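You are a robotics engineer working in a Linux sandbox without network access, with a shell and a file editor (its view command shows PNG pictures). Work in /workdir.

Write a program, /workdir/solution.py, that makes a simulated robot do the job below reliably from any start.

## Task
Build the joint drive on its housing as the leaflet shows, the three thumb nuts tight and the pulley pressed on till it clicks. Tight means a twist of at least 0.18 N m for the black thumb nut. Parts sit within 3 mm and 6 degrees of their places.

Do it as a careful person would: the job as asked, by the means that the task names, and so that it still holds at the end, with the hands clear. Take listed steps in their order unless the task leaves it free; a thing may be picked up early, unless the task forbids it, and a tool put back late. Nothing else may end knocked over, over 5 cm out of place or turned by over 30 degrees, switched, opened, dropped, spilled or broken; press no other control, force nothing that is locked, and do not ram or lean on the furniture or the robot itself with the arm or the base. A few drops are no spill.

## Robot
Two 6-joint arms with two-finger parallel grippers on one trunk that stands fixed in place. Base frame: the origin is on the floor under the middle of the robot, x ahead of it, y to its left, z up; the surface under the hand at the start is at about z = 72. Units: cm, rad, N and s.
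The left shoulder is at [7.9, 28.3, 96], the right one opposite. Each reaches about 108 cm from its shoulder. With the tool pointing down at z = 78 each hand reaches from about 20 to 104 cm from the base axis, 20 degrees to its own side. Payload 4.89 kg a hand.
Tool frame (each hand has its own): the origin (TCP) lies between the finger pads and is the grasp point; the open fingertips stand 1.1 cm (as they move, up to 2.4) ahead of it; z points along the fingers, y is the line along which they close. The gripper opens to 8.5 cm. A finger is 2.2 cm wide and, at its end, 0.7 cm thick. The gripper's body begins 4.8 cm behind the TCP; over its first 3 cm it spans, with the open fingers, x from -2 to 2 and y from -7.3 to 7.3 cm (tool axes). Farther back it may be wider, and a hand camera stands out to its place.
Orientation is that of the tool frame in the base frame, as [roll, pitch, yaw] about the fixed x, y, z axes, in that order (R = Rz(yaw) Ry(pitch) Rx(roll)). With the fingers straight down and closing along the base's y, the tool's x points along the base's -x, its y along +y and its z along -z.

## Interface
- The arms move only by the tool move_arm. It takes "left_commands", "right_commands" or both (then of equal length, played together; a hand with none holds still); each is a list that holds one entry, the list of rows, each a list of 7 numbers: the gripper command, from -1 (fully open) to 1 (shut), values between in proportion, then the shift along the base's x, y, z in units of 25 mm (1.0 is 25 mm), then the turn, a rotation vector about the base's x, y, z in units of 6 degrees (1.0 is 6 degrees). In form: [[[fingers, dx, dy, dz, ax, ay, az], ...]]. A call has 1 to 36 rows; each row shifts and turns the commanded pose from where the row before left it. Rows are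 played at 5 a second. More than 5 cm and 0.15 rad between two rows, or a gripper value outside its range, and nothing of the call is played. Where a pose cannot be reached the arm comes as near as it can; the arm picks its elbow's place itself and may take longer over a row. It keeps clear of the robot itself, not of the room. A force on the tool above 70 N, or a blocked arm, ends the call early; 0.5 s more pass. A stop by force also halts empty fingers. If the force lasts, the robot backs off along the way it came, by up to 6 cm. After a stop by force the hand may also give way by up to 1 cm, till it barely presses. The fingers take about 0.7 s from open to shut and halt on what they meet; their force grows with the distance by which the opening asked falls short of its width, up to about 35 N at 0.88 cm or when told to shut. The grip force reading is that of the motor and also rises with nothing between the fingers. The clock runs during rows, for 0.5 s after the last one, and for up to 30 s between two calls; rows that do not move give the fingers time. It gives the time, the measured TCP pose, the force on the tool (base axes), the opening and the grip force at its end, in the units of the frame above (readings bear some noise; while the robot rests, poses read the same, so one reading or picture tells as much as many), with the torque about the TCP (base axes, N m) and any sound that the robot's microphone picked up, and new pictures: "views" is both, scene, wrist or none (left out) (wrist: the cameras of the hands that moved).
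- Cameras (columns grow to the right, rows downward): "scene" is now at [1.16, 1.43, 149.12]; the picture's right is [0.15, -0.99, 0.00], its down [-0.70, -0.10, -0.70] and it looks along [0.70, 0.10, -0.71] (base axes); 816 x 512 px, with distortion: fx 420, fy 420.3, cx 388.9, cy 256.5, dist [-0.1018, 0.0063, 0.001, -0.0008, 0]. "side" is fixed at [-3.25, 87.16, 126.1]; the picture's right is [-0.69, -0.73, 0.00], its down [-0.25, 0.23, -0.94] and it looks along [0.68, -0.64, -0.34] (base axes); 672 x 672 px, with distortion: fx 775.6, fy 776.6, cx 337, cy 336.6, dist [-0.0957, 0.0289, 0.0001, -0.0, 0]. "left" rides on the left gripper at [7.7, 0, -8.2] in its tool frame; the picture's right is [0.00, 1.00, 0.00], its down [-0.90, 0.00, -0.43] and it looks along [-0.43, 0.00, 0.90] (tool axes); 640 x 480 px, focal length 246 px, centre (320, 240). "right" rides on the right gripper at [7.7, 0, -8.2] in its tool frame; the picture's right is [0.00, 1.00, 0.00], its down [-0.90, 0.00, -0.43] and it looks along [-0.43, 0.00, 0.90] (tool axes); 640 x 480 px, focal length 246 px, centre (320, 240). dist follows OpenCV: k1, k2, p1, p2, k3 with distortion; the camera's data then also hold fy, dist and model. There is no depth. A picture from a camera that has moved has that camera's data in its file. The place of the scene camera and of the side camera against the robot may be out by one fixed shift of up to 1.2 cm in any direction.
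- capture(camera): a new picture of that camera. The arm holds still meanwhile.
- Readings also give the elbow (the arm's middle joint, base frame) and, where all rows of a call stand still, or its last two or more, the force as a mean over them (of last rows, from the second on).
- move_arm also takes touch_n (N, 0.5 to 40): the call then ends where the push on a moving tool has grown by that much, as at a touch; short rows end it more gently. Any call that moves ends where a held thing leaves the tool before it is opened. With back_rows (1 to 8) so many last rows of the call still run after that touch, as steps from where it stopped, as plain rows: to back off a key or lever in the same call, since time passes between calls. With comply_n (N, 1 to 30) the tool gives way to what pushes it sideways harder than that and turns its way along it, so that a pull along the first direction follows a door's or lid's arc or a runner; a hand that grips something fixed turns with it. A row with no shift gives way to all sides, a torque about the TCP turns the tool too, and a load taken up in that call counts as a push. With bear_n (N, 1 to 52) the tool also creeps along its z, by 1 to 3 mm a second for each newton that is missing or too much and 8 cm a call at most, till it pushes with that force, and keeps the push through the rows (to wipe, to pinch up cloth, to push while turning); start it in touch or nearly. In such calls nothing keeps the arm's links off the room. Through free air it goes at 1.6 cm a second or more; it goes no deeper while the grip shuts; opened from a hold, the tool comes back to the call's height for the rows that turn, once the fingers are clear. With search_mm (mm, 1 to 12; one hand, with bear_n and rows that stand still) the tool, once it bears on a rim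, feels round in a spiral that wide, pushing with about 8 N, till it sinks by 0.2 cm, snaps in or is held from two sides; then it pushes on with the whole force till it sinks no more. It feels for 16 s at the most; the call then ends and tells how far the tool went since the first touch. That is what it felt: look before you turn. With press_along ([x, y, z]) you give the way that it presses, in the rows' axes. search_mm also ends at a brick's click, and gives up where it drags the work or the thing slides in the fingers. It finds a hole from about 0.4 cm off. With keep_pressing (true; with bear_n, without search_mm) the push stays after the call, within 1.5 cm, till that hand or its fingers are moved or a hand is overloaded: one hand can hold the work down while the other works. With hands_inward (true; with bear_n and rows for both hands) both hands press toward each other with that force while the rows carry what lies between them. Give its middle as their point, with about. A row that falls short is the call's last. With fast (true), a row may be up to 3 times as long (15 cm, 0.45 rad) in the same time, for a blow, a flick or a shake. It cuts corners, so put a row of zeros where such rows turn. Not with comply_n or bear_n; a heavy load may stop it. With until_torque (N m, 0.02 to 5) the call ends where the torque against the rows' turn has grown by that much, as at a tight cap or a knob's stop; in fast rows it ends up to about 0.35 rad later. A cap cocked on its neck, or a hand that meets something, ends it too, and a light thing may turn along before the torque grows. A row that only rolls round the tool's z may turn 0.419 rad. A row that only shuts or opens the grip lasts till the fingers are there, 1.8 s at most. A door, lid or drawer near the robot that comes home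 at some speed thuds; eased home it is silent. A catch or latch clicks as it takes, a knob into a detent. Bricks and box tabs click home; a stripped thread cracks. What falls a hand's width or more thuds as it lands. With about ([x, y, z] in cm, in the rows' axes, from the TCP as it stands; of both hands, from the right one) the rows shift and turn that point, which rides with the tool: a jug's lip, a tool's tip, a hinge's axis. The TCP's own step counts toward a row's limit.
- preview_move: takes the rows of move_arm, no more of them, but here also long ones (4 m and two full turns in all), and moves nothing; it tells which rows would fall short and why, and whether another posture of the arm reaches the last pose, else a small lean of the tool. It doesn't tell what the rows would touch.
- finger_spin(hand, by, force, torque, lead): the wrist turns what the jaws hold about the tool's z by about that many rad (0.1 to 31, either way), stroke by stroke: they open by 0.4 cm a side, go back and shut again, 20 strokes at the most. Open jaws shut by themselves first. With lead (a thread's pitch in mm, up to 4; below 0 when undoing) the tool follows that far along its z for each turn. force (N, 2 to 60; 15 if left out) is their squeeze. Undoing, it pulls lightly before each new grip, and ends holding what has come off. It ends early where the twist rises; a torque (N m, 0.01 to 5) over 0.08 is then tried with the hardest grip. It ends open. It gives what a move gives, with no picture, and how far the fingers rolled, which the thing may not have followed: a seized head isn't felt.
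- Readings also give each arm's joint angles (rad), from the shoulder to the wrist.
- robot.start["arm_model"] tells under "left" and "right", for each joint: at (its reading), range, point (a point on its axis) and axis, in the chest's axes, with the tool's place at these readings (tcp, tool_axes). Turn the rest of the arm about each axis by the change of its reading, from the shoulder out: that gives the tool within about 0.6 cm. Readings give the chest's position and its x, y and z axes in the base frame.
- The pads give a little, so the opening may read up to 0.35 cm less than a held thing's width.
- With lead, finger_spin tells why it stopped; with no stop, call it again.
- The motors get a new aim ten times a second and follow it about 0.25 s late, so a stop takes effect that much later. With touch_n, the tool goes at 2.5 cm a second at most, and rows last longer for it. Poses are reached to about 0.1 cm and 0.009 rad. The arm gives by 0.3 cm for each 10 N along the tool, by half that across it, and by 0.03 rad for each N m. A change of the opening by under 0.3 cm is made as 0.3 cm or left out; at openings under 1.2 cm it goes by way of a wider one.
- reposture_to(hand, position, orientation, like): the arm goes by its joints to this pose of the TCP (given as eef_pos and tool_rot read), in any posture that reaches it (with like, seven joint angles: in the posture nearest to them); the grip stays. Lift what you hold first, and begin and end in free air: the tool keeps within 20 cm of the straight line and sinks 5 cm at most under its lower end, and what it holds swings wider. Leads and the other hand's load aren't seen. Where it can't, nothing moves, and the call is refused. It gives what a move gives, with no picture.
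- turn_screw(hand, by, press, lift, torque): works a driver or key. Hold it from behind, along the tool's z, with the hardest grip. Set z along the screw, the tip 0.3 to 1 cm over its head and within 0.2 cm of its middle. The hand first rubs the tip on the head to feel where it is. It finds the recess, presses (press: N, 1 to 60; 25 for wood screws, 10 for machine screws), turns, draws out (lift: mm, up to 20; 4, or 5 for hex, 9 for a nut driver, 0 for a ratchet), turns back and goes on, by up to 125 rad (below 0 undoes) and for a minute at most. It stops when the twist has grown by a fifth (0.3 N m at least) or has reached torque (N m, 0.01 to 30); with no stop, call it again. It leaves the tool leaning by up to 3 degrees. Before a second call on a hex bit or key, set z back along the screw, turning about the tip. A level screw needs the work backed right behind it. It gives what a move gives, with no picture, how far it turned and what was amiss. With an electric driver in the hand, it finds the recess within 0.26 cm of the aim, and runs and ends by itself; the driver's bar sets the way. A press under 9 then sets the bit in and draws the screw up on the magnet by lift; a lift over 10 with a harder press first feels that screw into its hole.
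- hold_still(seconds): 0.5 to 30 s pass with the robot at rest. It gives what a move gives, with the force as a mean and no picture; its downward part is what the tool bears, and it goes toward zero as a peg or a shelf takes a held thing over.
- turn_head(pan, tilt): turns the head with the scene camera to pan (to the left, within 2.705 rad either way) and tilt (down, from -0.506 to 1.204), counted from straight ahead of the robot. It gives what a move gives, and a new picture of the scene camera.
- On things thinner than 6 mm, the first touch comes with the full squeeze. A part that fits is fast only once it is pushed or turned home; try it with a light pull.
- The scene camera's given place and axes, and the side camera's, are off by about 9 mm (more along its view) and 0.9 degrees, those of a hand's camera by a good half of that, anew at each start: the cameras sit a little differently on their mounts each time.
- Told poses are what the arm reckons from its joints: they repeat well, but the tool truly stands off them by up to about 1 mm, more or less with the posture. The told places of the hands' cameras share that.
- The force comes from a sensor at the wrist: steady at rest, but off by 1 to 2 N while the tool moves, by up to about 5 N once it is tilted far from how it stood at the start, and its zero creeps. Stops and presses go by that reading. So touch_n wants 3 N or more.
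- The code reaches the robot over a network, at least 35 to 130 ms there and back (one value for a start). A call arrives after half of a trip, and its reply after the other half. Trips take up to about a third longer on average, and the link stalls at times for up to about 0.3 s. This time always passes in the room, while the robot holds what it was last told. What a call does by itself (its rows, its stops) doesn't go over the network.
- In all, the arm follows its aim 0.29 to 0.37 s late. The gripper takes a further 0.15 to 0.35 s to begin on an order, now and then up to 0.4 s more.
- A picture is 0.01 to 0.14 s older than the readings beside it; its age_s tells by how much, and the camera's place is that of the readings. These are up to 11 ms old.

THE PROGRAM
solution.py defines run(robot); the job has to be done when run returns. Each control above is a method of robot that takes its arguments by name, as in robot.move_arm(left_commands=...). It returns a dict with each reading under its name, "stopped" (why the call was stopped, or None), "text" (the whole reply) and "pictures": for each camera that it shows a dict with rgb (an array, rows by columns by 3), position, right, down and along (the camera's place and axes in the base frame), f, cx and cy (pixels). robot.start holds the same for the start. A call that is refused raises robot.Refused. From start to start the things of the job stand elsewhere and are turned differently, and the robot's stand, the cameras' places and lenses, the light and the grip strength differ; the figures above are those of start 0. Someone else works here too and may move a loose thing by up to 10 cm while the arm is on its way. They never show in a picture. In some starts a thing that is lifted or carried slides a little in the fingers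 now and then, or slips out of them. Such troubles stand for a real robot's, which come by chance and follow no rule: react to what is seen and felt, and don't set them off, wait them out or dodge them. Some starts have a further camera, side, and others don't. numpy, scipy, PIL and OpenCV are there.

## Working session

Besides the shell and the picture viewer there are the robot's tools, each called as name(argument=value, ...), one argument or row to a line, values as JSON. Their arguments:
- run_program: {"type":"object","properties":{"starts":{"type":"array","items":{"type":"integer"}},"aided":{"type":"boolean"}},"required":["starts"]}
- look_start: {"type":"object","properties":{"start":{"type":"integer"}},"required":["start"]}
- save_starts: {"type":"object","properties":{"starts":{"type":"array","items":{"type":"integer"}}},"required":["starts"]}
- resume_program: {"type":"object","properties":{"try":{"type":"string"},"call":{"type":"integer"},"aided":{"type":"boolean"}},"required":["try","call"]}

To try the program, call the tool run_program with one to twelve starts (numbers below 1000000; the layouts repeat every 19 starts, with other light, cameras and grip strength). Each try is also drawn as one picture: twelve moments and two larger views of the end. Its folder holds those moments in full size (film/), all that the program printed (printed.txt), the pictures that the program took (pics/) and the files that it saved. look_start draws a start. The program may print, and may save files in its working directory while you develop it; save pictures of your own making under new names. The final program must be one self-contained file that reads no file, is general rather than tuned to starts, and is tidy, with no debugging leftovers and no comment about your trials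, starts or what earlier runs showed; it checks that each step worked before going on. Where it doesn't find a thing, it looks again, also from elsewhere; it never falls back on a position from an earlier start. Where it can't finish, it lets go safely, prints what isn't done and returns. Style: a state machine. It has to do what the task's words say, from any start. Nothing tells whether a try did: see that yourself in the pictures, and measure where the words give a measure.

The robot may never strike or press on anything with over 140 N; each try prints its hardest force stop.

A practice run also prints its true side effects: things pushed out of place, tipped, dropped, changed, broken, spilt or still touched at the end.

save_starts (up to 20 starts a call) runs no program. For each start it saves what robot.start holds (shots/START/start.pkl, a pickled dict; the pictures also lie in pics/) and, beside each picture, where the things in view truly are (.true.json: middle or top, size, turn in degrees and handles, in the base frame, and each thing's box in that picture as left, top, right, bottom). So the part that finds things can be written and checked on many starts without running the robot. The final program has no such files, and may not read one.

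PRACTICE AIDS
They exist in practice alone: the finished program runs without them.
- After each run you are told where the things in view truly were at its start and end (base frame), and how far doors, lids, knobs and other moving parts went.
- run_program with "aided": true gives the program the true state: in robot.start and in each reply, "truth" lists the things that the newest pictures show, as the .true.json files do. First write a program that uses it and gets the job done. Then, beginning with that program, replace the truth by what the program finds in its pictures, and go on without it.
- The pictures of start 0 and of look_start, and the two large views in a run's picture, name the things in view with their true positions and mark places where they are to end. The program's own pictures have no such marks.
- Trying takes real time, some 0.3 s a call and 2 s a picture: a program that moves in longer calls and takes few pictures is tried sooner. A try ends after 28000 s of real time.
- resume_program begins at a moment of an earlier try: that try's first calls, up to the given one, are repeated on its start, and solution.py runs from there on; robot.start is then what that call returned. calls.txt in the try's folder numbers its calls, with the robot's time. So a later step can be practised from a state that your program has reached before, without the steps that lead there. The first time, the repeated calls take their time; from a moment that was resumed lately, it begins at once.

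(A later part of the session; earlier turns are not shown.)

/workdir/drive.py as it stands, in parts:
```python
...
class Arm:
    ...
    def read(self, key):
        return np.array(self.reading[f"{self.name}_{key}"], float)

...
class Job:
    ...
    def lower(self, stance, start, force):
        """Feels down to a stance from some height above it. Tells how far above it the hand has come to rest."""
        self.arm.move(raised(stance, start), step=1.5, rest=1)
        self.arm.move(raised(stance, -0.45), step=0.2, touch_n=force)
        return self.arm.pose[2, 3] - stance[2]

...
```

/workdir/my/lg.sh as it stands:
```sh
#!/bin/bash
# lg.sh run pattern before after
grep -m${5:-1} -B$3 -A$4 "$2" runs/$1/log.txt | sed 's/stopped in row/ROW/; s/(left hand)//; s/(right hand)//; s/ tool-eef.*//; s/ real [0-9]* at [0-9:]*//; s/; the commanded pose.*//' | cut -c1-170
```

run_program(
  starts=[67,68,69,70,71,72,73,74,75,63,65,57],
  aided=true,
)

```text
start 67: the program ran to its end; ended at 681 s after 341 calls; force stops 0; side effects: none; picture: runs/025_start67/film.png
truly, at the start (base frame, cm): drive housing middle [64.9, -6.1, 76.6], turned 31.0 degrees; brass cam middle [90.6, -22.2, 72.5], turned -102.0 degrees; ball bearing middle [97.1, -46.2, 72.5], turned -49.0 degrees; orange lobed disc middle [98.5, -31.7, 73.1], turned 170.0 degrees; steel pin middle [75.7, 1.0, 73.2], turned 110.0 degrees; steel pin middle [86.2, -5.8, 73.2], turned -63.0 degrees; steel pin middle [95.3, -7.1, 73.2], turned -75.0 degrees; steel pin middle [85.9, 4.4, 73.2], turned 58.0 degrees; steel pin middle [68.8, -16.8, 73.2], turned -27.0 degrees; steel pin middle [77.0, -7.8, 73.2], turned -160.0 degrees; steel pin middle [73.1, 22.5, 73.2], turned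 -133.0 degrees; blue output flange middle [68.7, -36.4, 74.1], turned -20.0 degrees; white cover middle [88.0, 19.6, 72.9], turned -163.0 degrees; black thumb nut middle [81.7, -23.3, 73.0], turned -112.0 degrees; black thumb nut middle [82.3, -18.4, 73.0], turned 164.0 degrees; black thumb nut middle [91.1, -15.1, 73.0], turned 125.0 degrees
truly, at the end (base frame, cm): drive housing middle [64.8, -6.0, 76.6], turned 30.0 degrees; brass cam middle [65.5, -6.4, 78.0], turned 35.0 degrees; ball bearing middle [65.5, -6.4, 78.0], turned -17.0 degrees; orange lobed disc middle [65.4, -6.4, 78.6], turned -152.0 degrees; steel pin middle [65.8, -2.6, 77.9], turned 99.0 degrees; steel pin middle [68.9, -8.1, 77.9], turned -24.0 degrees; steel pin middle [62.9, -9.9, 77.9], turned -22.0 degrees; steel pin middle [68.7, -4.6, 77.9], turned 63.0 degrees; steel pin middle [66.4, -10.4, 77.9], turned -11.0 degrees; steel pin middle [61.2, -6.9, 77.9], turned -158.0 degrees; steel pin middle [62.5, -3.6, 77.9], turned 154.0 degrees; blue output flange middle [65.2, -6.6, 80.6], turned 29.0 degrees; white cover middle [64.6, -7.8, 80.6], turned 150.0 degrees; black thumb nut middle [70.9, -6.6, 81.4], turned -166.0 degrees; black thumb nut middle [62.3, -11.5, 81.4], turned 55.0 degrees; black thumb nut middle [62.4, -1.7, 81.4], turned 60.0 degrees
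Traceback (most recent call last):
  File "/workdir/devrun.py", line 62, in start
    try: job.run()
         ~~~~~~~^^
  File "/workdir/drive.py", line 1308, in run
    state = state()
  File "/workdir/devrun.py", line 49, in g
    return fn(self)
  File "/workdir/drive.py", line 1667, in tighten
    bracing = self.planner.bracing(bench.mounted()[index])
  File "/workdir/drive.py", line 1240, in bracing
    others = [thing for thing in self.bench.mounted() if thing.shape.kind == "nut" and apart(thing, nut) > 1]
                                                                                       ^^^^^
UnboundLocalError: cannot access local variable 'apart' where it is not associated with a value

t 681.2 real 1427 calls 341 | setback: the nut has slid in the fingers

start 68: the program ran to its end; ended at 287 s after 149 calls; force stops 0; side effects: none; picture: runs/025_start68/film.png
truly, at the start (base frame, cm): drive housing middle [71.5, 16.8, 76.6], turned 0.0 degrees; brass cam middle [85.8, 20.8, 72.5], turned -74.0 degrees; ball bearing middle [83.6, 0.9, 72.5], turned -115.0 degrees; orange lobed disc middle [62.4, 1.0, 73.1], turned 38.0 degrees; steel pin middle [70.3, 29.7, 73.2], turned 136.0 degrees; steel pin middle [58.6, 24.7, 73.2], turned 20.0 degrees; steel pin middle [68.7, 43.2, 73.2], turned 1.0 degrees; steel pin middle [82.6, 42.0, 73.2], turned 97.0 degrees; steel pin middle [53.5, 28.7, 73.2], turned -118.0 degrees; steel pin middle [60.3, 12.6, 73.2], turned -86.0 degrees; steel pin middle [80.7, 8.0, 73.2], turned 96.0 degrees; blue output flange middle [60.4, -27.8, 74.1], turned 169.0 degrees; white cover middle [80.0, 31.6, 72.9], turned -65.0 degrees; black thumb nut middle [82.0, 12.6, 73.0], turned -120.0 degrees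; black thumb nut middle [83.0, -5.3, 73.0], turned -171.0 degrees; black thumb nut middle [76.4, -4.5, 73.0], turned -16.0 degrees
truly, at the end (base frame, cm): drive housing middle [71.5, 16.8, 76.6], turned 0.0 degrees; brass cam middle [86.0, 20.8, 72.5], turned -74.0 degrees; ball bearing middle [83.6, 0.9, 72.5], turned -115.0 degrees; orange lobed disc middle [62.4, 1.0, 73.1], turned 38.0 degrees; steel pin middle [70.3, 29.7, 73.2], turned 136.0 degrees; steel pin middle [58.6, 24.7, 73.2], turned 20.0 degrees; steel pin middle [68.7, 43.2, 73.2], turned 1.0 degrees; steel pin middle [82.6, 42.0, 73.2], turned 97.0 degrees; steel pin middle [53.5, 28.7, 73.2], turned -118.0 degrees; steel pin middle [60.3, 12.6, 73.2], turned -86.0 degrees; steel pin middle [80.7, 8.0, 73.2], turned 96.0 degrees; blue output flange middle [60.4, -27.8, 74.1], turned 169.0 degrees; white cover middle [80.0, 31.6, 72.9], turned -65.0 degrees; black thumb nut middle [82.0, 12.6, 73.0], turned -120.0 degrees; black thumb nut middle [83.0, -5.3, 73.0], turned -171.0 degrees; black thumb nut middle [76.4, -4.5, 73.0], turned -16.0 degrees
t 287.3 real 280 calls 149 | setback: this hand can't seat the cam | setback: no free spot for the cam | setback: this hand can't seat the cam | setback: no free spot for the cam | setback: this hand can't seat the cam | setback: no free spot for the cam | setback: this hand can't seat the cam | setback: no free spot for the cam | setback: this hand can't seat the cam | setback: no free spot for the cam | not done: mounting cam, bearing, pin, pin, pin, pin, pin, pin, pin, disc, flange, cover, nut, nut, nut, pulley; tightening 3 nuts

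start 69: the program ran to its end; ended at 659 s after 328 calls; force stops 0; side effects: none; picture: runs/025_start69/film.png
truly, at the start (base frame, cm): drive housing middle [82.3, 5.3, 76.6], turned -167.0 degrees; brass cam middle [66.6, 4.1, 72.5], turned 13.0 degrees; ball bearing middle [67.1, -14.3, 72.5], turned 24.0 degrees; orange lobed disc middle [91.9, -19.0, 73.1], turned -159.0 degrees; steel pin middle [70.7, 36.4, 73.2], turned 49.0 degrees; steel pin middle [61.3, 18.4, 73.2], turned -93.0 degrees; steel pin middle [80.6, 16.0, 73.2], turned -23.0 degrees; steel pin middle [81.7, -9.5, 73.2], turned -4.0 degrees; steel pin middle [64.0, 21.9, 73.2], turned -128.0 degrees; steel pin middle [72.7, 15.1, 73.2], turned -76.0 degrees; steel pin middle [71.0, 5.0, 73.2], turned -170.0 degrees; blue output flange middle [81.8, -18.7, 74.1], turned -169.0 degrees; white cover middle [85.7, 31.4, 72.9], turned -109.0 degrees; black thumb nut middle [64.6, -6.0, 73.0], turned -17.0 degrees; black thumb nut middle [90.2, -10.8, 73.0], turned 124.0 degrees; black thumb nut middle [59.4, -11.5, 73.0], turned -110.0 degrees
truly, at the end (base frame, cm): drive housing middle [82.6, 5.3, 76.6], turned -169.0 degrees; brass cam middle [82.1, 5.9, 78.0], turned -169.0 degrees; ball bearing middle [82.2, 5.9, 78.0], turned 25.0 degrees; orange lobed disc middle [82.2, 5.9, 78.6], turned -170.0 degrees; steel pin middle [82.5, 10.0, 77.9], turned 35.0 degrees; steel pin middle [78.5, 5.2, 77.9], turned -105.0 degrees; steel pin middle [80.6, 2.4, 77.9], turned -6.0 degrees; steel pin middle [84.1, 2.3, 77.9], turned -79.0 degrees; steel pin middle [79.3, 8.6, 77.9], turned -133.0 degrees; steel pin middle [86.3, 5.0, 77.9], turned -76.0 degrees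; steel pin middle [85.6, 8.4, 77.9], turned -91.0 degrees; blue output flange middle [82.4, 6.0, 80.6], turned -170.0 degrees; white cover middle [82.7, 4.6, 80.6], turned -169.0 degrees; black thumb nut middle [77.0, 7.8, 81.4], turned -67.0 degrees; black thumb nut middle [83.6, 0.4, 81.4], turned 55.0 degrees; black thumb nut middle [86.7, 9.8, 81.4], turned -157.0 degrees
Traceback (most recent call last):
  File "/workdir/devrun.py", line 62, in start
    try: job.run()
         ~~~~~~~^^
  File "/workdir/drive.py", line 1308, in run
    state = state()
  File "/workdir/devrun.py", line 49, in g
    return fn(self)
  File "/workdir/drive.py", line 1667, in tighten
    bracing = self.planner.bracing(bench.mounted()[index])
  File "/workdir/drive.py", line 1240, in bracing
    others = [thing for thing in self.bench.mounted() if thing.shape.kind == "nut" and apart(thing, nut) > 1]
                                                                                       ^^^^^
UnboundLocalError: cannot access local variable 'apart' where it is not associated with a value

t 659.1 real 1473 calls 328 | setback: the cover isn't where it was

start 70: the program ran to its end; ended at 720 s after 346 calls; force stops 0; side effects: none; picture: runs/025_start70/film.png
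truly, at the start (base frame, cm): drive housing middle [77.9, 7.6, 76.6], turned -96.0 degrees; brass cam middle [66.6, 23.5, 72.5], turned 148.0 degrees; ball bearing middle [87.4, -5.1, 72.5], turned -83.0 degrees; orange lobed disc middle [77.6, -5.3, 73.1], turned 31.0 degrees; steel pin middle [87.0, 9.1, 73.2], turned 59.0 degrees; steel pin middle [68.4, 18.8, 73.2], turned 9.0 degrees; steel pin middle [62.6, 20.0, 73.2], turned -58.0 degrees; steel pin middle [65.7, 38.8, 73.2], turned -29.0 degrees; steel pin middle [60.5, 8.5, 73.2], turned -19.0 degrees; steel pin middle [64.8, 12.3, 73.2], turned -89.0 degrees; steel pin middle [91.0, 37.9, 73.2], turned 25.0 degrees; blue output flange middle [88.2, -21.2, 74.1], turned -22.0 degrees; white cover middle [87.4, 25.4, 72.9], turned 117.0 degrees; black thumb nut middle [75.8, 18.0, 73.0], turned -72.0 degrees; black thumb nut middle [71.9, -27.9, 73.0], turned 75.0 degrees; black thumb nut middle [65.5, -27.3, 73.0], turned -120.0 degrees
truly, at the end (base frame, cm): drive housing middle [77.9, 7.9, 76.6], turned -97.0 degrees; brass cam middle [77.1, 7.7, 78.0], turned -93.0 degrees; orange lobed disc middle [77.1, 7.8, 78.6], turned 144.0 degrees; steel pin middle [79.9, 5.2, 77.9], turned 40.0 degrees; steel pin middle [76.6, 4.1, 77.9], turned 19.0 degrees; steel pin middle [73.7, 5.9, 77.9], turned -112.0 degrees; steel pin middle [73.4, 9.4, 77.9], turned -63.0 degrees; steel pin middle [81.1, 8.5, 77.9], turned -17.0 degrees; steel pin middle [75.8, 11.8, 77.9], turned -132.0 degrees; steel pin middle [79.3, 11.4, 77.9], turned 19.0 degrees; blue output flange middle [77.1, 8.1, 80.6], turned 23.0 degrees; white cover middle [76.3, 7.0, 80.6], turned 143.0 degrees; black thumb nut middle [82.8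, 7.4, 81.4], turned -65.0 degrees; black thumb nut middle [73.7, 3.5, 81.4], turned 16.0 degrees; black thumb nut middle [74.9, 13.3, 81.4], turned -163.0 degrees; red pulley middle [70.0, -15.0, 72.8], turned -148.0 degrees
Traceback (most recent call last):
  File "/workdir/devrun.py", line 62, in start
    try: job.run()
         ~~~~~~~^^
  File "/workdir/drive.py", line 1308, in run
    state = state()
  File "/workdir/devrun.py", line 49, in g
    return fn(self)
  File "/workdir/drive.py", line 1667, in tighten
    bracing = self.planner.bracing(bench.mounted()[index])
  File "/workdir/drive.py", line 1240, in bracing
    others = [thing for thing in self.bench.mounted() if thing.shape.kind == "nut" and apart(thing, nut) > 1]
                                                                                       ^^^^^
UnboundLocalError: cannot access local variable 'apart' where it is not associated with a value

t 719.7 real 1468 calls 346 | setback: the views of the housing don't agree

start 71: the program ran to its end; ended at 654 s after 328 calls; force stops 0; side effects: none; picture: runs/025_start71/film.png
truly, at the start (base frame, cm): drive housing middle [82.4, -1.2, 76.6], turned 90.0 degrees; brass cam middle [92.8, -24.7, 72.5], turned 169.0 degrees; ball bearing middle [71.8, -24.6, 72.5], turned 110.0 degrees; orange lobed disc middle [97.8, -15.5, 73.1], turned 84.0 degrees; steel pin middle [74.2, -8.7, 73.2], turned 82.0 degrees; steel pin middle [86.8, -14.7, 73.2], turned 90.0 degrees; steel pin middle [70.5, 8.8, 73.2], turned 63.0 degrees; steel pin middle [82.6, 36.2, 73.2], turned -91.0 degrees; steel pin middle [72.0, 0.1, 73.2], turned -152.0 degrees; steel pin middle [63.9, 12.7, 73.2], turned 6.0 degrees; steel pin middle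 [66.1, 8.7, 73.2], turned -63.0 degrees; blue output flange middle [87.3, -33.5, 74.1], turned 157.0 degrees; white cover middle [90.7, 15.2, 72.9], turned -167.0 degrees; black thumb nut middle [79.1, -13.0, 73.0], turned -39.0 degrees; black thumb nut middle [66.4, -24.7, 73.0], turned -139.0 degrees; black thumb nut middle [68.1, -5.6, 73.0], turned -36.0 degrees
truly, at the end (base frame, cm): drive housing middle [77.8, 6.0, 76.6], turned 65.0 degrees; brass cam middle [78.6, 6.0, 78.0], turned 66.0 degrees; ball bearing middle [78.6, 6.0, 78.0], turned 121.0 degrees; orange lobed disc middle [78.6, 6.0, 78.6], turned 65.0 degrees; steel pin middle [81.6, 3.3, 77.9], turned 78.0 degrees; steel pin middle [75.4, 3.2, 77.9], turned 89.0 degrees; steel pin middle [78.5, 1.7, 77.9], turned 5.0 degrees; steel pin middle [82.4, 6.7, 77.9], turned 3.0 degrees; steel pin middle [76.7, 9.3, 77.9], turned -159.0 degrees; steel pin middle [74.6, 6.6, 77.9], turned -76.0 degrees; steel pin middle [80.2, 9.3, 77.9], turned -93.0 degrees; blue output flange middle [78.5, 5.7, 80.6], turned -176.0 degrees; white cover middle [78.6, 4.4, 80.6], turned -175.0 degrees; black thumb nut middle [73.3, 8.1, 81.4], turned -116.0 degrees; black thumb nut middle [83.1, 9.0, 81.4], turned 153.0 degrees; black thumb nut middle [79.0, 0.0, 81.4], turned -116.0 degrees
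Traceback (most recent call last):
  File "/workdir/devrun.py", line 62, in start
    try: job.run()
         ~~~~~~~^^
  File "/workdir/drive.py", line 1308, in run
    state = state()
  File "/workdir/devrun.py", line 49, in g
    return fn(self)
  File "/workdir/drive.py", line 1667, in tighten
    bracing = self.planner.bracing(bench.mounted()[index])
  File "/workdir/drive.py", line 1240, in bracing
    others = [thing for thing in self.bench.mounted() if thing.shape.kind == "nut" and apart(thing, nut) > 1]
                                                                                       ^^^^^
UnboundLocalError: cannot access local variable 'apart' where it is not associated with a value

t 654.3 real 1290 calls 328 |

start 72: the program ran to its end; ended at 634 s after 317 calls; force stops 0; side effects: none; picture: runs/025_start72/film.png
truly, at the start (base frame, cm): drive housing middle [73.6, -4.7, 76.6], turned -65.0 degrees; brass cam middle [58.9, 7.5, 72.5], turned -49.0 degrees; ball bearing middle [86.8, -22.8, 72.5], turned -177.0 degrees; orange lobed disc middle [55.8, -31.5, 73.1], turned -178.0 degrees; steel pin middle [84.7, -1.5, 73.2], turned -172.0 degrees; steel pin middle [84.5, 3.0, 73.2], turned 60.0 degrees; steel pin middle [64.4, 10.0, 73.2], turned -3.0 degrees; steel pin middle [70.0, 6.8, 73.2], turned -177.0 degrees; steel pin middle [59.4, 12.7, 73.2], turned 174.0 degrees; steel pin middle [88.3, -6.2, 73.2], turned 25.0 degrees; steel pin middle [59.8, -1.0, 73.2], turned -78.0 degrees; blue output flange middle [75.2, -35.6, 74.1], turned -25.0 degrees; white cover middle [79.7, 19.0, 72.9], turned -110.0 degrees; black thumb nut middle [88.8, -0.5, 73.0], turned 165.0 degrees; black thumb nut middle [70.1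, -17.1, 73.0], turned -125.0 degrees; black thumb nut middle [85.9, -17.4, 73.0], turned 73.0 degrees
truly, at the end (base frame, cm): drive housing middle [73.6, -4.7, 76.6], turned -65.0 degrees; brass cam middle [73.1, -5.3, 78.0], turned -63.0 degrees; ball bearing middle [73.0, -5.3, 78.0], turned -135.0 degrees; orange lobed disc middle [73.0, -5.3, 78.6], turned 175.0 degrees; steel pin middle [69.0, -5.9, 77.9], turned -175.0 degrees; steel pin middle [74.6, -8.7, 77.9], turned 70.0 degrees; steel pin middle [69.8, -2.6, 77.9], turned -57.0 degrees; steel pin middle [71.1, -8.6, 77.9], turned 113.0 degrees; steel pin middle [76.0, -2.6, 77.9], turned 156.0 degrees; steel pin middle [76.8, -6.0, 77.9], turned 23.0 degrees; steel pin middle [72.9, -1.1, 77.9], turned -82.0 degrees; blue output flange middle [72.9, -5.0, 80.6], turned -5.0 degrees; white cover middle [72.8, -6.4, 80.6], turned 175.0 degrees; black thumb nut middle [72.4, -10.7, 81.4], turned 101.0 degrees; black thumb nut middle [78.1, -2.6, 81.4], turned 114.0 degrees; black thumb nut middle [68.2, -1.8, 81.4], turned 11.0 degrees
Traceback (most recent call last):
  File "/workdir/devrun.py", line 62, in start
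    try: job.run()
         ~~~~~~~^^
  File "/workdir/drive.py", line 1308, in run
    state = state()
  File "/workdir/devrun.py", line 49, in g
    return fn(self)
  File "/workdir/drive.py", line 1667, in tighten
    bracing = self.planner.bracing(bench.mounted()[index])
  File "/workdir/drive.py", line 1240, in bracing
    others = [thing for thing in self.bench.mounted() if thing.shape.kind == "nut" and apart(thing, nut) > 1]
                                                                                       ^^^^^
UnboundLocalError: cannot access local variable 'apart' where it is not associated with a value

t 634.0 real 1389 calls 317 |

start 73: the program ran to its end; ended at 799 s after 382 calls; force stops 0; side effects: none; picture: runs/025_start73/film.png
truly, at the start (base frame, cm): drive housing middle [80.8, -1.4, 76.6], turned 63.0 degrees; brass cam middle [72.1, -16.9, 72.5], turned -180.0 degrees; ball bearing middle [67.2, 3.2, 72.5], turned 162.0 degrees; orange lobed disc middle [81.5, -25.8, 73.1], turned -157.0 degrees; steel pin middle [94.4, 8.2, 73.2], turned 86.0 degrees; steel pin middle [79.3, -15.2, 73.2], turned -152.0 degrees; steel pin middle [66.0, -1.6, 73.2], turned 59.0 degrees; steel pin middle [70.7, -4.9, 73.2], turned 77.0 degrees; steel pin middle [72.5, 9.7, 73.2], turned -135.0 degrees; steel pin middle [59.8, 6.7, 73.2], turned 52.0 degrees; steel pin middle [78.4, 18.5, 73.2], turned 4.0 degrees; blue output flange middle [74.1, -38.2, 74.1], turned -59.0 degrees; white cover middle [91.1, 23.2, 72.9], turned -94.0 degrees; black thumb nut middle [84.4, -34.7, 73.0], turned -169.0 degrees; black thumb nut middle [84.4, -14.6, 73.0], turned -19.0 degrees; black thumb nut middle [62.0, -13.3, 73.0],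 turned -42.0 degrees
truly, at the end (base frame, cm): drive housing middle [74.9, 1.9, 76.6], turned 64.0 degrees; brass cam middle [75.7, 1.9, 78.0], turned 64.0 degrees; ball bearing middle [75.7, 1.9, 78.0], turned 118.0 degrees; orange lobed disc middle [75.7, 1.9, 78.6], turned -176.0 degrees; steel pin middle [73.9, 5.2, 77.9], turned 75.0 degrees; steel pin middle [71.7, 2.5, 77.9], turned 167.0 degrees; steel pin middle [79.5, 2.4, 77.9], turned 179.0 degrees; steel pin middle [75.6, -2.4, 77.9], turned -15.0 degrees; steel pin middle [78.7, -0.9, 77.9], turned -115.0 degrees; steel pin middle [77.4, 5.2, 77.9], turned 41.0 degrees; steel pin middle [72.5, -0.9, 77.9], turned -30.0 degrees; blue output flange middle [75.6, 1.6, 80.6], turned -56.0 degrees; white cover middle [76.8, 2.4, 80.6], turned -56.0 degrees; black thumb nut middle [80.4, 4.8, 81.4], turned 146.0 degrees; black thumb nut middle [76.0, -4.1, 81.4], turned -78.0 degrees; black thumb nut middle [70.5, 4.1, 81.4], turned -117.0 degrees
Traceback (most recent call last):
  File "/workdir/devrun.py", line 62, in start
    try: job.run()
         ~~~~~~~^^
  File "/workdir/drive.py", line 1308, in run
    state = state()
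  File "/workdir/devrun.py", line 49, in g
    return fn(self)
  File "/workdir/drive.py", line 1667, in tighten
    bracing = self.planner.bracing(bench.mounted()[index])
  File "/workdir/drive.py", line 1240, in bracing
    others = [thing for thing in self.bench.mounted() if thing.shape.kind == "nut" and apart(thing, nut) > 1]
                                                                                       ^^^^^
UnboundLocalError: cannot access local variable 'apart' where it is not associated with a value

t 799.3 real 1506 calls 382 | setback: the pin has slid in the fingers | setback: the flange didn't go in | setback: the flange didn't go in

start 74: the program ran to its end; ended at 718 s after 358 calls; force stops 0; side effects: none; picture: runs/025_start74/film.png
truly, at the start (base frame, cm): drive housing middle [77.1, 5.8, 76.6], turned -15.0 degrees; brass cam middle [89.5, -13.9, 72.5], turned 92.0 degrees; ball bearing middle [91.7, -5.5, 72.5], turned 179.0 degrees; orange lobed disc middle [89.2, -29.0, 73.1], turned 178.0 degrees; steel pin middle [62.8, 26.9, 73.2], turned 3.0 degrees; steel pin middle [66.6, 19.0, 73.2], turned 12.0 degrees; steel pin middle [62.4, 16.9, 73.2], turned -37.0 degrees; steel pin middle [79.7, 25.2, 73.2], turned 117.0 degrees; steel pin middle [78.5, 16.4, 73.2], turned -86.0 degrees; steel pin middle [63.9, 31.2, 73.2], turned -131.0 degrees; steel pin middle [59.9, 11.6, 73.2], turned -107.0 degrees; blue output flange middle [82.2, -6.7, 74.1], turned 4.0 degrees; white cover middle [88.2, 31.9, 72.9], turned 94.0 degrees; black thumb nut middle [84.5, 18.8, 73.0], turned -55.0 degrees; black thumb nut middle [91.4, 14.6, 73.0], turned 166.0 degrees; black thumb nut middle [66.7, -5.9, 73.0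], turned 79.0 degrees
truly, at the end (base frame, cm): drive housing middle [76.8, 5.6, 76.6], turned -17.0 degrees; brass cam middle [76.9, 4.8, 78.0], turned -19.0 degrees; ball bearing middle [76.9, 4.8, 78.0], turned -116.0 degrees; orange lobed disc middle [76.8, 4.8, 78.6], turned -137.0 degrees; steel pin middle [72.6, 4.3, 77.9], turned 38.0 degrees; steel pin middle [79.9, 7.2, 77.9], turned 23.0 degrees; steel pin middle [80.4, 3.7, 77.9], turned -91.0 degrees; steel pin middle [74.6, 1.4, 77.9], turned 101.0 degrees; steel pin middle [73.6, 7.6, 77.9], turned -58.0 degrees; steel pin middle [78.0, 1.2, 77.9], turned -161.0 degrees; steel pin middle [76.9, 8.9, 77.9], turned -44.0 degrees; blue output flange middle [76.6, 4.9, 80.6], turned -17.0 degrees; white cover middle [75.2, 4.6, 80.6], turned 103.0 degrees; black thumb nut middle [78.2, 10.4, 81.4], turned -154.0 degrees; black thumb nut middle [80.4, 0.7, 81.4], turned 71.0 degrees; black thumb nut middle [71.0, 3.6, 81.4], turned 20.0 degrees
Traceback (most recent call last):
  File "/workdir/devrun.py", line 62, in start
    try: job.run()
         ~~~~~~~^^
  File "/workdir/drive.py", line 1308, in run
    state = state()
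  File "/workdir/devrun.py", line 49, in g
    return fn(self)
  File "/workdir/drive.py", line 1667, in tighten
    bracing = self.planner.bracing(bench.mounted()[index])
  File "/workdir/drive.py", line 1240, in bracing
    others = [thing for thing in self.bench.mounted() if thing.shape.kind == "nut" and apart(thing, nut) > 1]
                                                                                       ^^^^^
UnboundLocalError: cannot access local variable 'apart' where it is not associated with a value

t 717.9 real 1595 calls 358 | setback: something near the bearing has moved

start 75: the program ran to its end; ended at 718 s after 353 calls; force stops 0; side effects: none; picture: runs/025_start75/film.png
truly, at the start (base frame, cm): drive housing middle [79.9, 5.0, 76.6], turned -90.0 degrees; brass cam middle [63.5, 8.8, 72.5], turned 162.0 degrees; ball bearing middle [95.7, -9.3, 72.5], turned 53.0 degrees; orange lobed disc middle [81.3, -9.4, 73.1], turned 40.0 degrees; steel pin middle [77.7, 21.5, 73.2], turned -61.0 degrees; steel pin middle [63.2, 17.1, 73.2], turned -34.0 degrees; steel pin middle [79.7, 13.6, 73.2], turned -104.0 degrees; steel pin middle [70.7, 35.4, 73.2], turned -164.0 degrees; steel pin middle [69.3, 10.9, 73.2], turned -156.0 degrees; steel pin middle [90.2, 2.0, 73.2], turned 87.0 degrees; steel pin middle [62.5, 2.4, 73.2], turned -17.0 degrees; blue output flange middle [85.8, -21.3, 74.1], turned -74.0 degrees; white cover middle [87.8, 27.6, 72.9], turned 44.0 degrees; black thumb nut middle [76.3, -25.5, 73.0], turned -123.0 degrees; black thumb nut middle [60.1, -11.6, 73.0], turned 73.0 degrees; black thumb nut middle [94.8, -25.3, 73.0], turned -96.0 degrees
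truly, at the end (base frame, cm): drive housing middle [79.9, 5.1, 76.6], turned -92.0 degrees; brass cam middle [79.2, 4.8, 78.0], turned -91.0 degrees; ball bearing middle [79.2, 4.8, 78.0], turned 62.0 degrees; orange lobed disc middle [79.2, 4.8, 78.6], turned 27.0 degrees; steel pin middle [76.0, 2.8, 77.9], turned -127.0 degrees; steel pin middle [77.6, 8.8, 77.9], turned -58.0 degrees; steel pin middle [82.2, 2.5, 77.9], turned 166.0 degrees; steel pin middle [81.1, 8.6, 77.9], turned 177.0 degrees; steel pin middle [79.0, 1.1, 77.9], turned -144.0 degrees; steel pin middle [75.3, 6.2, 77.9], turned 111.0 degrees; steel pin middle [83.1, 5.8, 77.9], turned -23.0 degrees; blue output flange middle [79.2, 5.1, 80.6], turned -32.0 degrees; white cover middle [78.6, 6.4, 80.6], turned 28.0 degrees; black thumb nut middle [76.1, 0.3, 81.4], turned -171.0 degrees; black thumb nut middle [84.9, 4.9, 81.4], turned 22.0 degrees; black thumb nut middle [76.5, 10.2, 81.4], turned -157.0 degrees
Traceback (most recent call last):
  File "/workdir/devrun.py", line 62, in start
    try: job.run()
         ~~~~~~~^^
  File "/workdir/drive.py", line 1308, in run
    state = state()
  File "/workdir/devrun.py", line 49, in g
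    return fn(self)
  File "/workdir/drive.py", line 1667, in tighten
    bracing = self.planner.bracing(bench.mounted()[index])
  File "/workdir/drive.py", line 1240, in bracing
    others = [thing for thing in self.bench.mounted() if thing.shape.kind == "nut" and apart(thing, nut) > 1]
                                                                                       ^^^^^
UnboundLocalError: cannot access local variable 'apart' where it is not associated with a value

t 717.6 real 1339 calls 353 | setback: the pin slipped out of the fingers

start 63: the program ran to its end; ended at 649 s after 317 calls; force stops 0; side effects: none; picture: runs/025_start63/film.png
truly, at the start (base frame, cm): drive housing middle [82.6, -15.3, 76.6], turned -45.0 degrees; brass cam middle [80.9, 10.8, 72.5], turned -95.0 degrees; ball bearing middle [65.5, 4.8, 72.5], turned 22.0 degrees; orange lobed disc middle [94.0, -34.1, 73.1], turned -117.0 degrees; steel pin middle [87.3, 11.2, 73.2], turned 61.0 degrees; steel pin middle [76.8, 5.0, 73.2], turned -121.0 degrees; steel pin middle [74.2, 33.9, 73.2], turned 138.0 degrees; steel pin middle [82.7, 5.2, 73.2], turned 147.0 degrees; steel pin middle [61.9, 21.4, 73.2], turned -146.0 degrees; steel pin middle [61.0, -4.2, 73.2], turned -16.0 degrees; steel pin middle [74.3, 8.1, 73.2], turned 72.0 degrees; blue output flange middle [67.2, -36.2, 74.1], turned 174.0 degrees; white cover middle [84.3, 26.7, 72.9], turned 127.0 degrees; black thumb nut middle [70.9, -27.0, 73.0], turned 92.0 degrees; black thumb nut middle [68.2, -18.5, 73.0], turned -4.0 degrees; black thumb nut middle [77.6, -40.9, 73.0], turned -114.0 degrees
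truly, at the end (base frame, cm): drive housing middle [77.5, -9.9, 76.6], turned -23.0 degrees; brass cam middle [77.4, -10.8, 78.0], turned -24.0 degrees; ball bearing middle [77.4, -10.8, 78.0], turned 3.0 degrees; orange lobed disc middle [77.4, -10.8, 78.6], turned -83.0 degrees; steel pin middle [78.2, -14.5, 77.9], turned 81.0 degrees; steel pin middle [74.5, -7.6, 77.9], turned -127.0 degrees; steel pin middle [74.8, -13.8, 77.9], turned 115.0 degrees; steel pin middle [73.2, -10.8, 77.9], turned 102.0 degrees; steel pin middle [77.9, -6.7, 77.9], turned -91.0 degrees; steel pin middle [80.8, -12.2, 77.9], turned -95.0 degrees; steel pin middle [80.7, -8.7, 77.9], turned 38.0 degrees; blue output flange middle [77.2, -10.6, 80.6], turned -144.0 degrees; white cover middle [75.8, -10.8, 80.6], turned 97.0 degrees; black thumb nut middle [80.6, -15.2, 81.4], turned 46.0 degrees; black thumb nut middle [71.5, -11.3, 81.4], turned -44.0 degrees; black thumb nut middle [79.4, -5.4, 81.4], turned -166.0 degrees
Traceback (most recent call last):
  File "/workdir/devrun.py", line 62, in start
    try: job.run()
         ~~~~~~~^^
  File "/workdir/drive.py", line 1308, in run
    state = state()
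  File "/workdir/devrun.py", line 49, in g
    return fn(self)
  File "/workdir/drive.py", line 1667, in tighten
    bracing = self.planner.bracing(bench.mounted()[index])
  File "/workdir/drive.py", line 1240, in bracing
    others = [thing for thing in self.bench.mounted() if thing.shape.kind == "nut" and apart(thing, nut) > 1]
                                                                                       ^^^^^
UnboundLocalError: cannot access local variable 'apart' where it is not associated with a value

t 648.5 real 1176 calls 317 |

start 65: the program ran to its end; ended at 738 s after 361 calls; force stops 0; side effects: none; picture: runs/025_start65/film.png
truly, at the start (base frame, cm): drive housing middle [94.1, 7.2, 76.6], turned -94.0 degrees; brass cam middle [76.4, -37.1, 72.5], turned 65.0 degrees; ball bearing middle [80.8, 7.2, 72.5], turned 51.0 degrees; orange lobed disc middle [89.6, -12.5, 73.1], turned -88.0 degrees; steel pin middle [81.8, 30.4, 73.2], turned -76.0 degrees; steel pin middle [94.0, 31.7, 73.2], turned 46.0 degrees; steel pin middle [78.3, 14.0, 73.2], turned 42.0 degrees; steel pin middle [84.8, 19.0, 73.2], turned -19.0 degrees; steel pin middle [94.9, 21.0, 73.2], turned -78.0 degrees; steel pin middle [74.5, 17.5, 73.2], turned 149.0 degrees; steel pin middle [89.7, 17.4, 73.2], turned 37.0 degrees; blue output flange middle [96.2, -24.0, 74.1], turned -42.0 degrees; white cover middle [69.1, 8.0, 72.9], turned 111.0 degrees; black thumb nut middle [75.2, -2.5, 73.0], turned 80.0 degrees; black thumb nut middle [84.3, 14.1, 73.0], turned 148.0 degrees; black thumb nut middle [88.1, -3.5, 73.0], turned 96.0 degrees
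truly, at the end (base frame, cm): drive housing middle [73.2, -15.5, 76.6], turned -117.0 degrees; brass cam middle [72.4, -15.4, 78.0], turned -115.0 degrees; ball bearing middle [72.4, -15.4, 78.0], turned 27.0 degrees; orange lobed disc middle [72.4, -15.4, 78.6], turned -118.0 degrees; steel pin middle [70.7, -18.7, 77.9], turned -103.0 degrees; steel pin middle [74.1, -18.8, 77.9], turned -7.0 degrees; steel pin middle [75.7, -12.7, 77.9], turned 23.0 degrees; steel pin middle [72.6, -11.2, 77.9], turned -93.0 degrees; steel pin middle [76.4, -16.2, 77.9], turned -118.0 degrees; steel pin middle [69.5, -12.6, 77.9], turned 131.0 degrees; steel pin middle [68.6, -15.9, 77.9], turned -39.0 degrees; blue output flange middle [72.5, -15.2, 80.6], turned -57.0 degrees; white cover middle [71.4, -15.9, 80.6], turned 123.0 degrees; black thumb nut middle [72.2, -9.5, 81.4], turned 10.0 degrees; black thumb nut middle [77.6, -17.7, 81.4], turned 50.0 degrees; black thumb nut middle [67.7, -18.2, 81.4], turned 4.0 degrees
Traceback (most recent call last):
  File "/workdir/devrun.py", line 62, in start
    try: job.run()
         ~~~~~~~^^
  File "/workdir/drive.py", line 1308, in run
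    state = state()
  File "/workdir/devrun.py", line 49, in g
    return fn(self)
  File "/workdir/drive.py", line 1667, in tighten
    bracing = self.planner.bracing(bench.mounted()[index])
  File "/workdir/drive.py", line 1240, in bracing
    others = [thing for thing in self.bench.mounted() if thing.shape.kind == "nut" and apart(thing, nut) > 1]
                                                                                       ^^^^^
UnboundLocalError: cannot access local variable 'apart' where it is not associated with a value

t 738.3 real 1616 calls 361 |

start 57: the program ran to its end; ended at 625 s after 328 calls; force stops 0; side effects: none; picture: runs/025_start57/film.png
truly, at the start (base frame, cm): drive housing middle [80.3, 8.4, 76.6], turned 123.0 degrees; brass cam middle [93.2, 16.6, 72.5], turned 74.0 degrees; ball bearing middle [70.6, -30.3, 72.5], turned -66.0 degrees; orange lobed disc middle [80.4, -9.9, 73.1], turned 87.0 degrees; steel pin middle [97.7, 10.6, 73.2], turned 93.0 degrees; steel pin middle [68.6, 18.7, 73.2], turned 86.0 degrees; steel pin middle [63.3, 7.7, 73.2], turned -54.0 degrees; steel pin middle [69.6, 36.2, 73.2], turned 62.0 degrees; steel pin middle [67.8, 40.1, 73.2], turned -109.0 degrees; steel pin middle [89.6, 20.0, 73.2], turned 152.0 degrees; steel pin middle [93.5, 13.3, 73.2], turned 73.0 degrees; blue output flange middle [94.7, -20.3, 74.1], turned 49.0 degrees; white cover middle [92.3, 33.0, 72.9], turned -118.0 degrees; black thumb nut middle [92.0, 6.8, 73.0], turned -7.0 degrees; black thumb nut middle [76.6, -17.1, 73.0], turned 0.0 degrees; black thumb nut middle [71.8, -4.7, 73.0], turned -33.0 degrees
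truly, at the end (base frame, cm): drive housing middle [80.3, 8.3, 76.6], turned 121.0 degrees; brass cam middle [80.8, 9.0, 78.0], turned 119.0 degrees; ball bearing middle [80.9, 9.0, 78.0], turned -50.0 degrees; orange lobed disc middle [80.8, 8.9, 78.6], turned 120.0 degrees; steel pin middle [78.1, 5.9, 77.9], turned 138.0 degrees; steel pin middle [84.3, 6.5, 77.9], turned 80.0 degrees; steel pin middle [77.0, 9.2, 77.9], turned -51.0 degrees; steel pin middle [84.8, 10.0, 77.9], turned 60.0 degrees; steel pin middle [78.9, 12.1, 77.9], turned -132.0 degrees; steel pin middle [82.3, 12.5, 77.9], turned 113.0 degrees; steel pin middle [81.4, 4.7, 77.9], turned 68.0 degrees; blue output flange middle [81.0, 8.7, 80.6], turned 60.0 degrees; white cover middle [82.3, 8.0, 80.6], turned -119.0 degrees; black thumb nut middle [86.0, 6.0, 81.4], turned -111.0 degrees; black thumb nut middle [80.8, 14.4, 81.4], turned -65.0 degrees; black thumb nut middle [76.1, 5.7, 81.4], turned -111.0 degrees
Traceback (most recent call last):
  File "/workdir/devrun.py", line 62, in start
    try: job.run()
         ~~~~~~~^^
  File "/workdir/drive.py", line 1308, in run
    state = state()
  File "/workdir/devrun.py", line 49, in g
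    return fn(self)
  File "/workdir/drive.py", line 1667, in tighten
    bracing = self.planner.bracing(bench.mounted()[index])
  File "/workdir/drive.py", line 1240, in bracing
    others = [thing for thing in self.bench.mounted() if thing.shape.kind == "nut" and apart(thing, nut) > 1]
                                                                                       ^^^^^
UnboundLocalError: cannot access local variable 'apart' where it is not associated with a value

t 625.4 real 1438 calls 328 |
```

```bash
cd /workdir; python3 -m pyflakes drive.py 2>&1 | head -5; cat > my/lint.py <<'EOF'
import symtable,sys,builtins,ast
f=sys.argv[1]; src=open(f).read(); top=symtable.symtable(src,f,'exec')
G={s.get_name() for s in top.get_symbols() if s.is_assigned() or s.is_imported()}
used=set()
def walk(t,path):
    for s in t.get_symbols():
        n=s.get_name()
        if t is not top and t.get_type()!='class' and str(t.get_type()).lower().find('class')<0:
            if s.is_local() and n in G: print('shadow',path,n)
            if s.is_local() and not s.is_referenced() and n not in('_','self') and not any(n in c.get_identifiers() for c in allc(t)): print('unused local',path,n)
        if s.is_global() and s.is_referenced():
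            used.add(n)
            if n not in G and not hasattr(builtins,n): print('undefined',path,n)
        if t is top and s.is_referenced(): used.add(n)
    for c in t.get_children(): walk(c,path+'.'+c.get_name())
def allc(t):
    for c in t.get_children():
        yield c; yield from allc(c)
walk(top,'')
print('unused globals',G-used)
tree=ast.parse(src); attrs={n.attr for n in ast.walk(tree) if isinstance(n,ast.Attribute) and isinstance(n.ctx,ast.Load)}
for c in ast.walk(tree):
    if isinstance(c,ast.ClassDef):
        for m in c.body:
            if isinstance(m,ast.FunctionDef) and m.name not in attrs and m.name!='__init__': print('unused method',c.name,m.name)
    if isinstance(c,ast.Attribute) and isinstance(c.ctx,ast.Store) and c.attr not in attrs: print('unused attr',c.attr)
for i,l in enumerate(src.split('\n')):
    if len(l)>120 and 'DEBUG' not in l: print('long',i+1,len(l))
EOF
python3 my/lint.py drive.py; my/lg.sh 025_start68 "can't seat" 12 6
```

```text
python3.13: No module named pyflakes
unused local .Shape.__init__ stand
unused local .Shape.edges.genexpr .0
unused local .make_housing stack
shadow .make_flange hole
unused local .make_cover arm
shadow .make_cover hole
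shadow .shapes_of kind
unused local .shapes_of kind
shadow .shapes_of shape
shadow .columns_of shape
shadow .View.edges shape
unused local .View.edges.genexpr .0
shadow .View.match shape
unused local .View.match.genexpr .0
unused local .View.match.genexpr .0
shadow .refine shape
unused local .refine others
shadow .refine.errors placed
unused local .refine.errors placed
shadow .sweep shape
unused local .sweep.genexpr .0
shadow .fit_uncalibrated shape
unused local .fit_uncalibrated.genexpr .0
unused local .calibrate housing
unused local .lambda light
unused local .lambda light
unused local .lambda red
unused local .lambda light
unused local .lambda light
unused local .lambda blue
unused local .lambda red
unused local .lambda light
unused local .Chart.__init__.genexpr .0
unused local .band_score others
unused local .band_score points
shadow .identify shape
shadow .identify.lambda shape
shadow .Bench.mounted shape
unused local .Bench.things without
unused local .Bench.replace old
shadow .Bench.missing kind
unused local .Bench.missing.genexpr .0
shadow .Bench.open_places kind
unused local .Bench.open_places taken
shadow .Bench.open_places shape
unused local .Bench.open_places.genexpr .0
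unused local .Bench.map_fixtures.genexpr .0
shadow .Bench.follow_housing shape
shadow .Bench.follow_housing hole
unused local .Bench.follow_housing.genexpr .0
unused local .Bench.follow_housing.genexpr .0
unused local .Bench.follow_housing.genexpr .0
shadow .Bench.recognise kind
unused local .Bench.recognise.genexpr .0
shadow .Bench.candidates kind
shadow .Bench.candidates shape
unused local .Bench.candidates.genexpr .0
shadow .Bench.faint_candidates kind
unused local .Bench.is_ruled_out.genexpr .0
unused local .Arm.__init__.genexpr .0
unused local .Arm.play fingers
shadow .load_balls shape
unused local .Planner.route balls
unused local .Planner.route columns
unused local .Planner.route floor
shadow .Planner.route apart
shadow .Planner.viewpoint shape
shadow .Planner.grasps shape
unused local .Planner.grasps.genexpr .0
unused local .Planner.grasps.genexpr .0
shadow .Planner.seatings kind
unused local .Planner.transfer.genexpr .0
shadow .Planner.staging shape
unused local .Planner.can_right.genexpr .0
shadow .Planner.bracing apart
shadow .Job.steps_left kind
unused local .Job.regrip spot
unused local .Job.calibrate.genexpr .0
shadow .Job.recognise kind
unused local .Job.look.genexpr .0
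shadow .Job.pick shape
shadow .Job.set_down shape
shadow .Job.carry shape
unused local .Job.carry.genexpr .0
shadow .Job.align shape
shadow .Job.insert kind
shadow .Job.release shape
shadow .Job.sits shape
shadow .Job.tighten shape
unused local .Job.finish view
shadow .Job.finish shape
unused globals {'run'}
long 305 122
long 321 122
long 657 126
long 685 124
long 691 127
long 739 127
long 816 121
long 949 122
long 1393 124
long 1397 122
long 1417 122
  #35 t75.7 l n14  [85.73, 13.06, 79.15] yaw -91.4 F [0.3, -1.4, 0.4] T -0.01 w 8.53 
    0036_look_cam.vw
    > top cam [85.82 20.81] 85.84 20.78 72.04 y-72.2 0.89
    > still nut [82.01 12.63] 82.02 12.62 72.04 y13.7 0.97
    > still pin [80.73  8.01] 80.71 7.99 72.04 y0.0 1.00
== pick (after call 36) cam
  #37 t78.1 l n7  [85.89, 20.77, 76.56] yaw -72.2 F [1.0, -0.4, 1.3] T 0.02 w 3.81 
  #38 t79.6 l n4 {'touch_n': 6} [85.88, 20.72, 74.65] yaw -72.2 F [0.9, -0.2, 1.4] T 0.01 w 3.77 
  #39 t81.0 l n1  [85.87, 20.72, 74.64] yaw -72.2 F [0.8, -0.3, 1.3] T 0.02 w 1.97 
    0040_pick_cam.vw
    > held cam [ 0.22 -0.    2.23] 0.20 0.04 2.23 y177.5 0.85
== carry (after call 40) cam
PRINT setback: this hand can't seat the cam
== set_down (after call 40) cam
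  #41 t82.6 l n1  [85.88, 20.72, 74.64] yaw -72.2 F [0.8, -0.3, 1.2] T 0.01 w 2.75 
  #42 t84.1 l n4  [85.86, 20.71, 77.61] yaw -72.2 F [1.1, 0.6, 0.3] T -0.01 w 2.75 
PRINT setback: no free spot for the cam
== survey (after call 42) cam
  #43 t87.9 l n15  [60.96, 37.99, 95.07] yaw -0.0 F [0.1, -0.5, 0.6] T 0.0 w 8.53 
```

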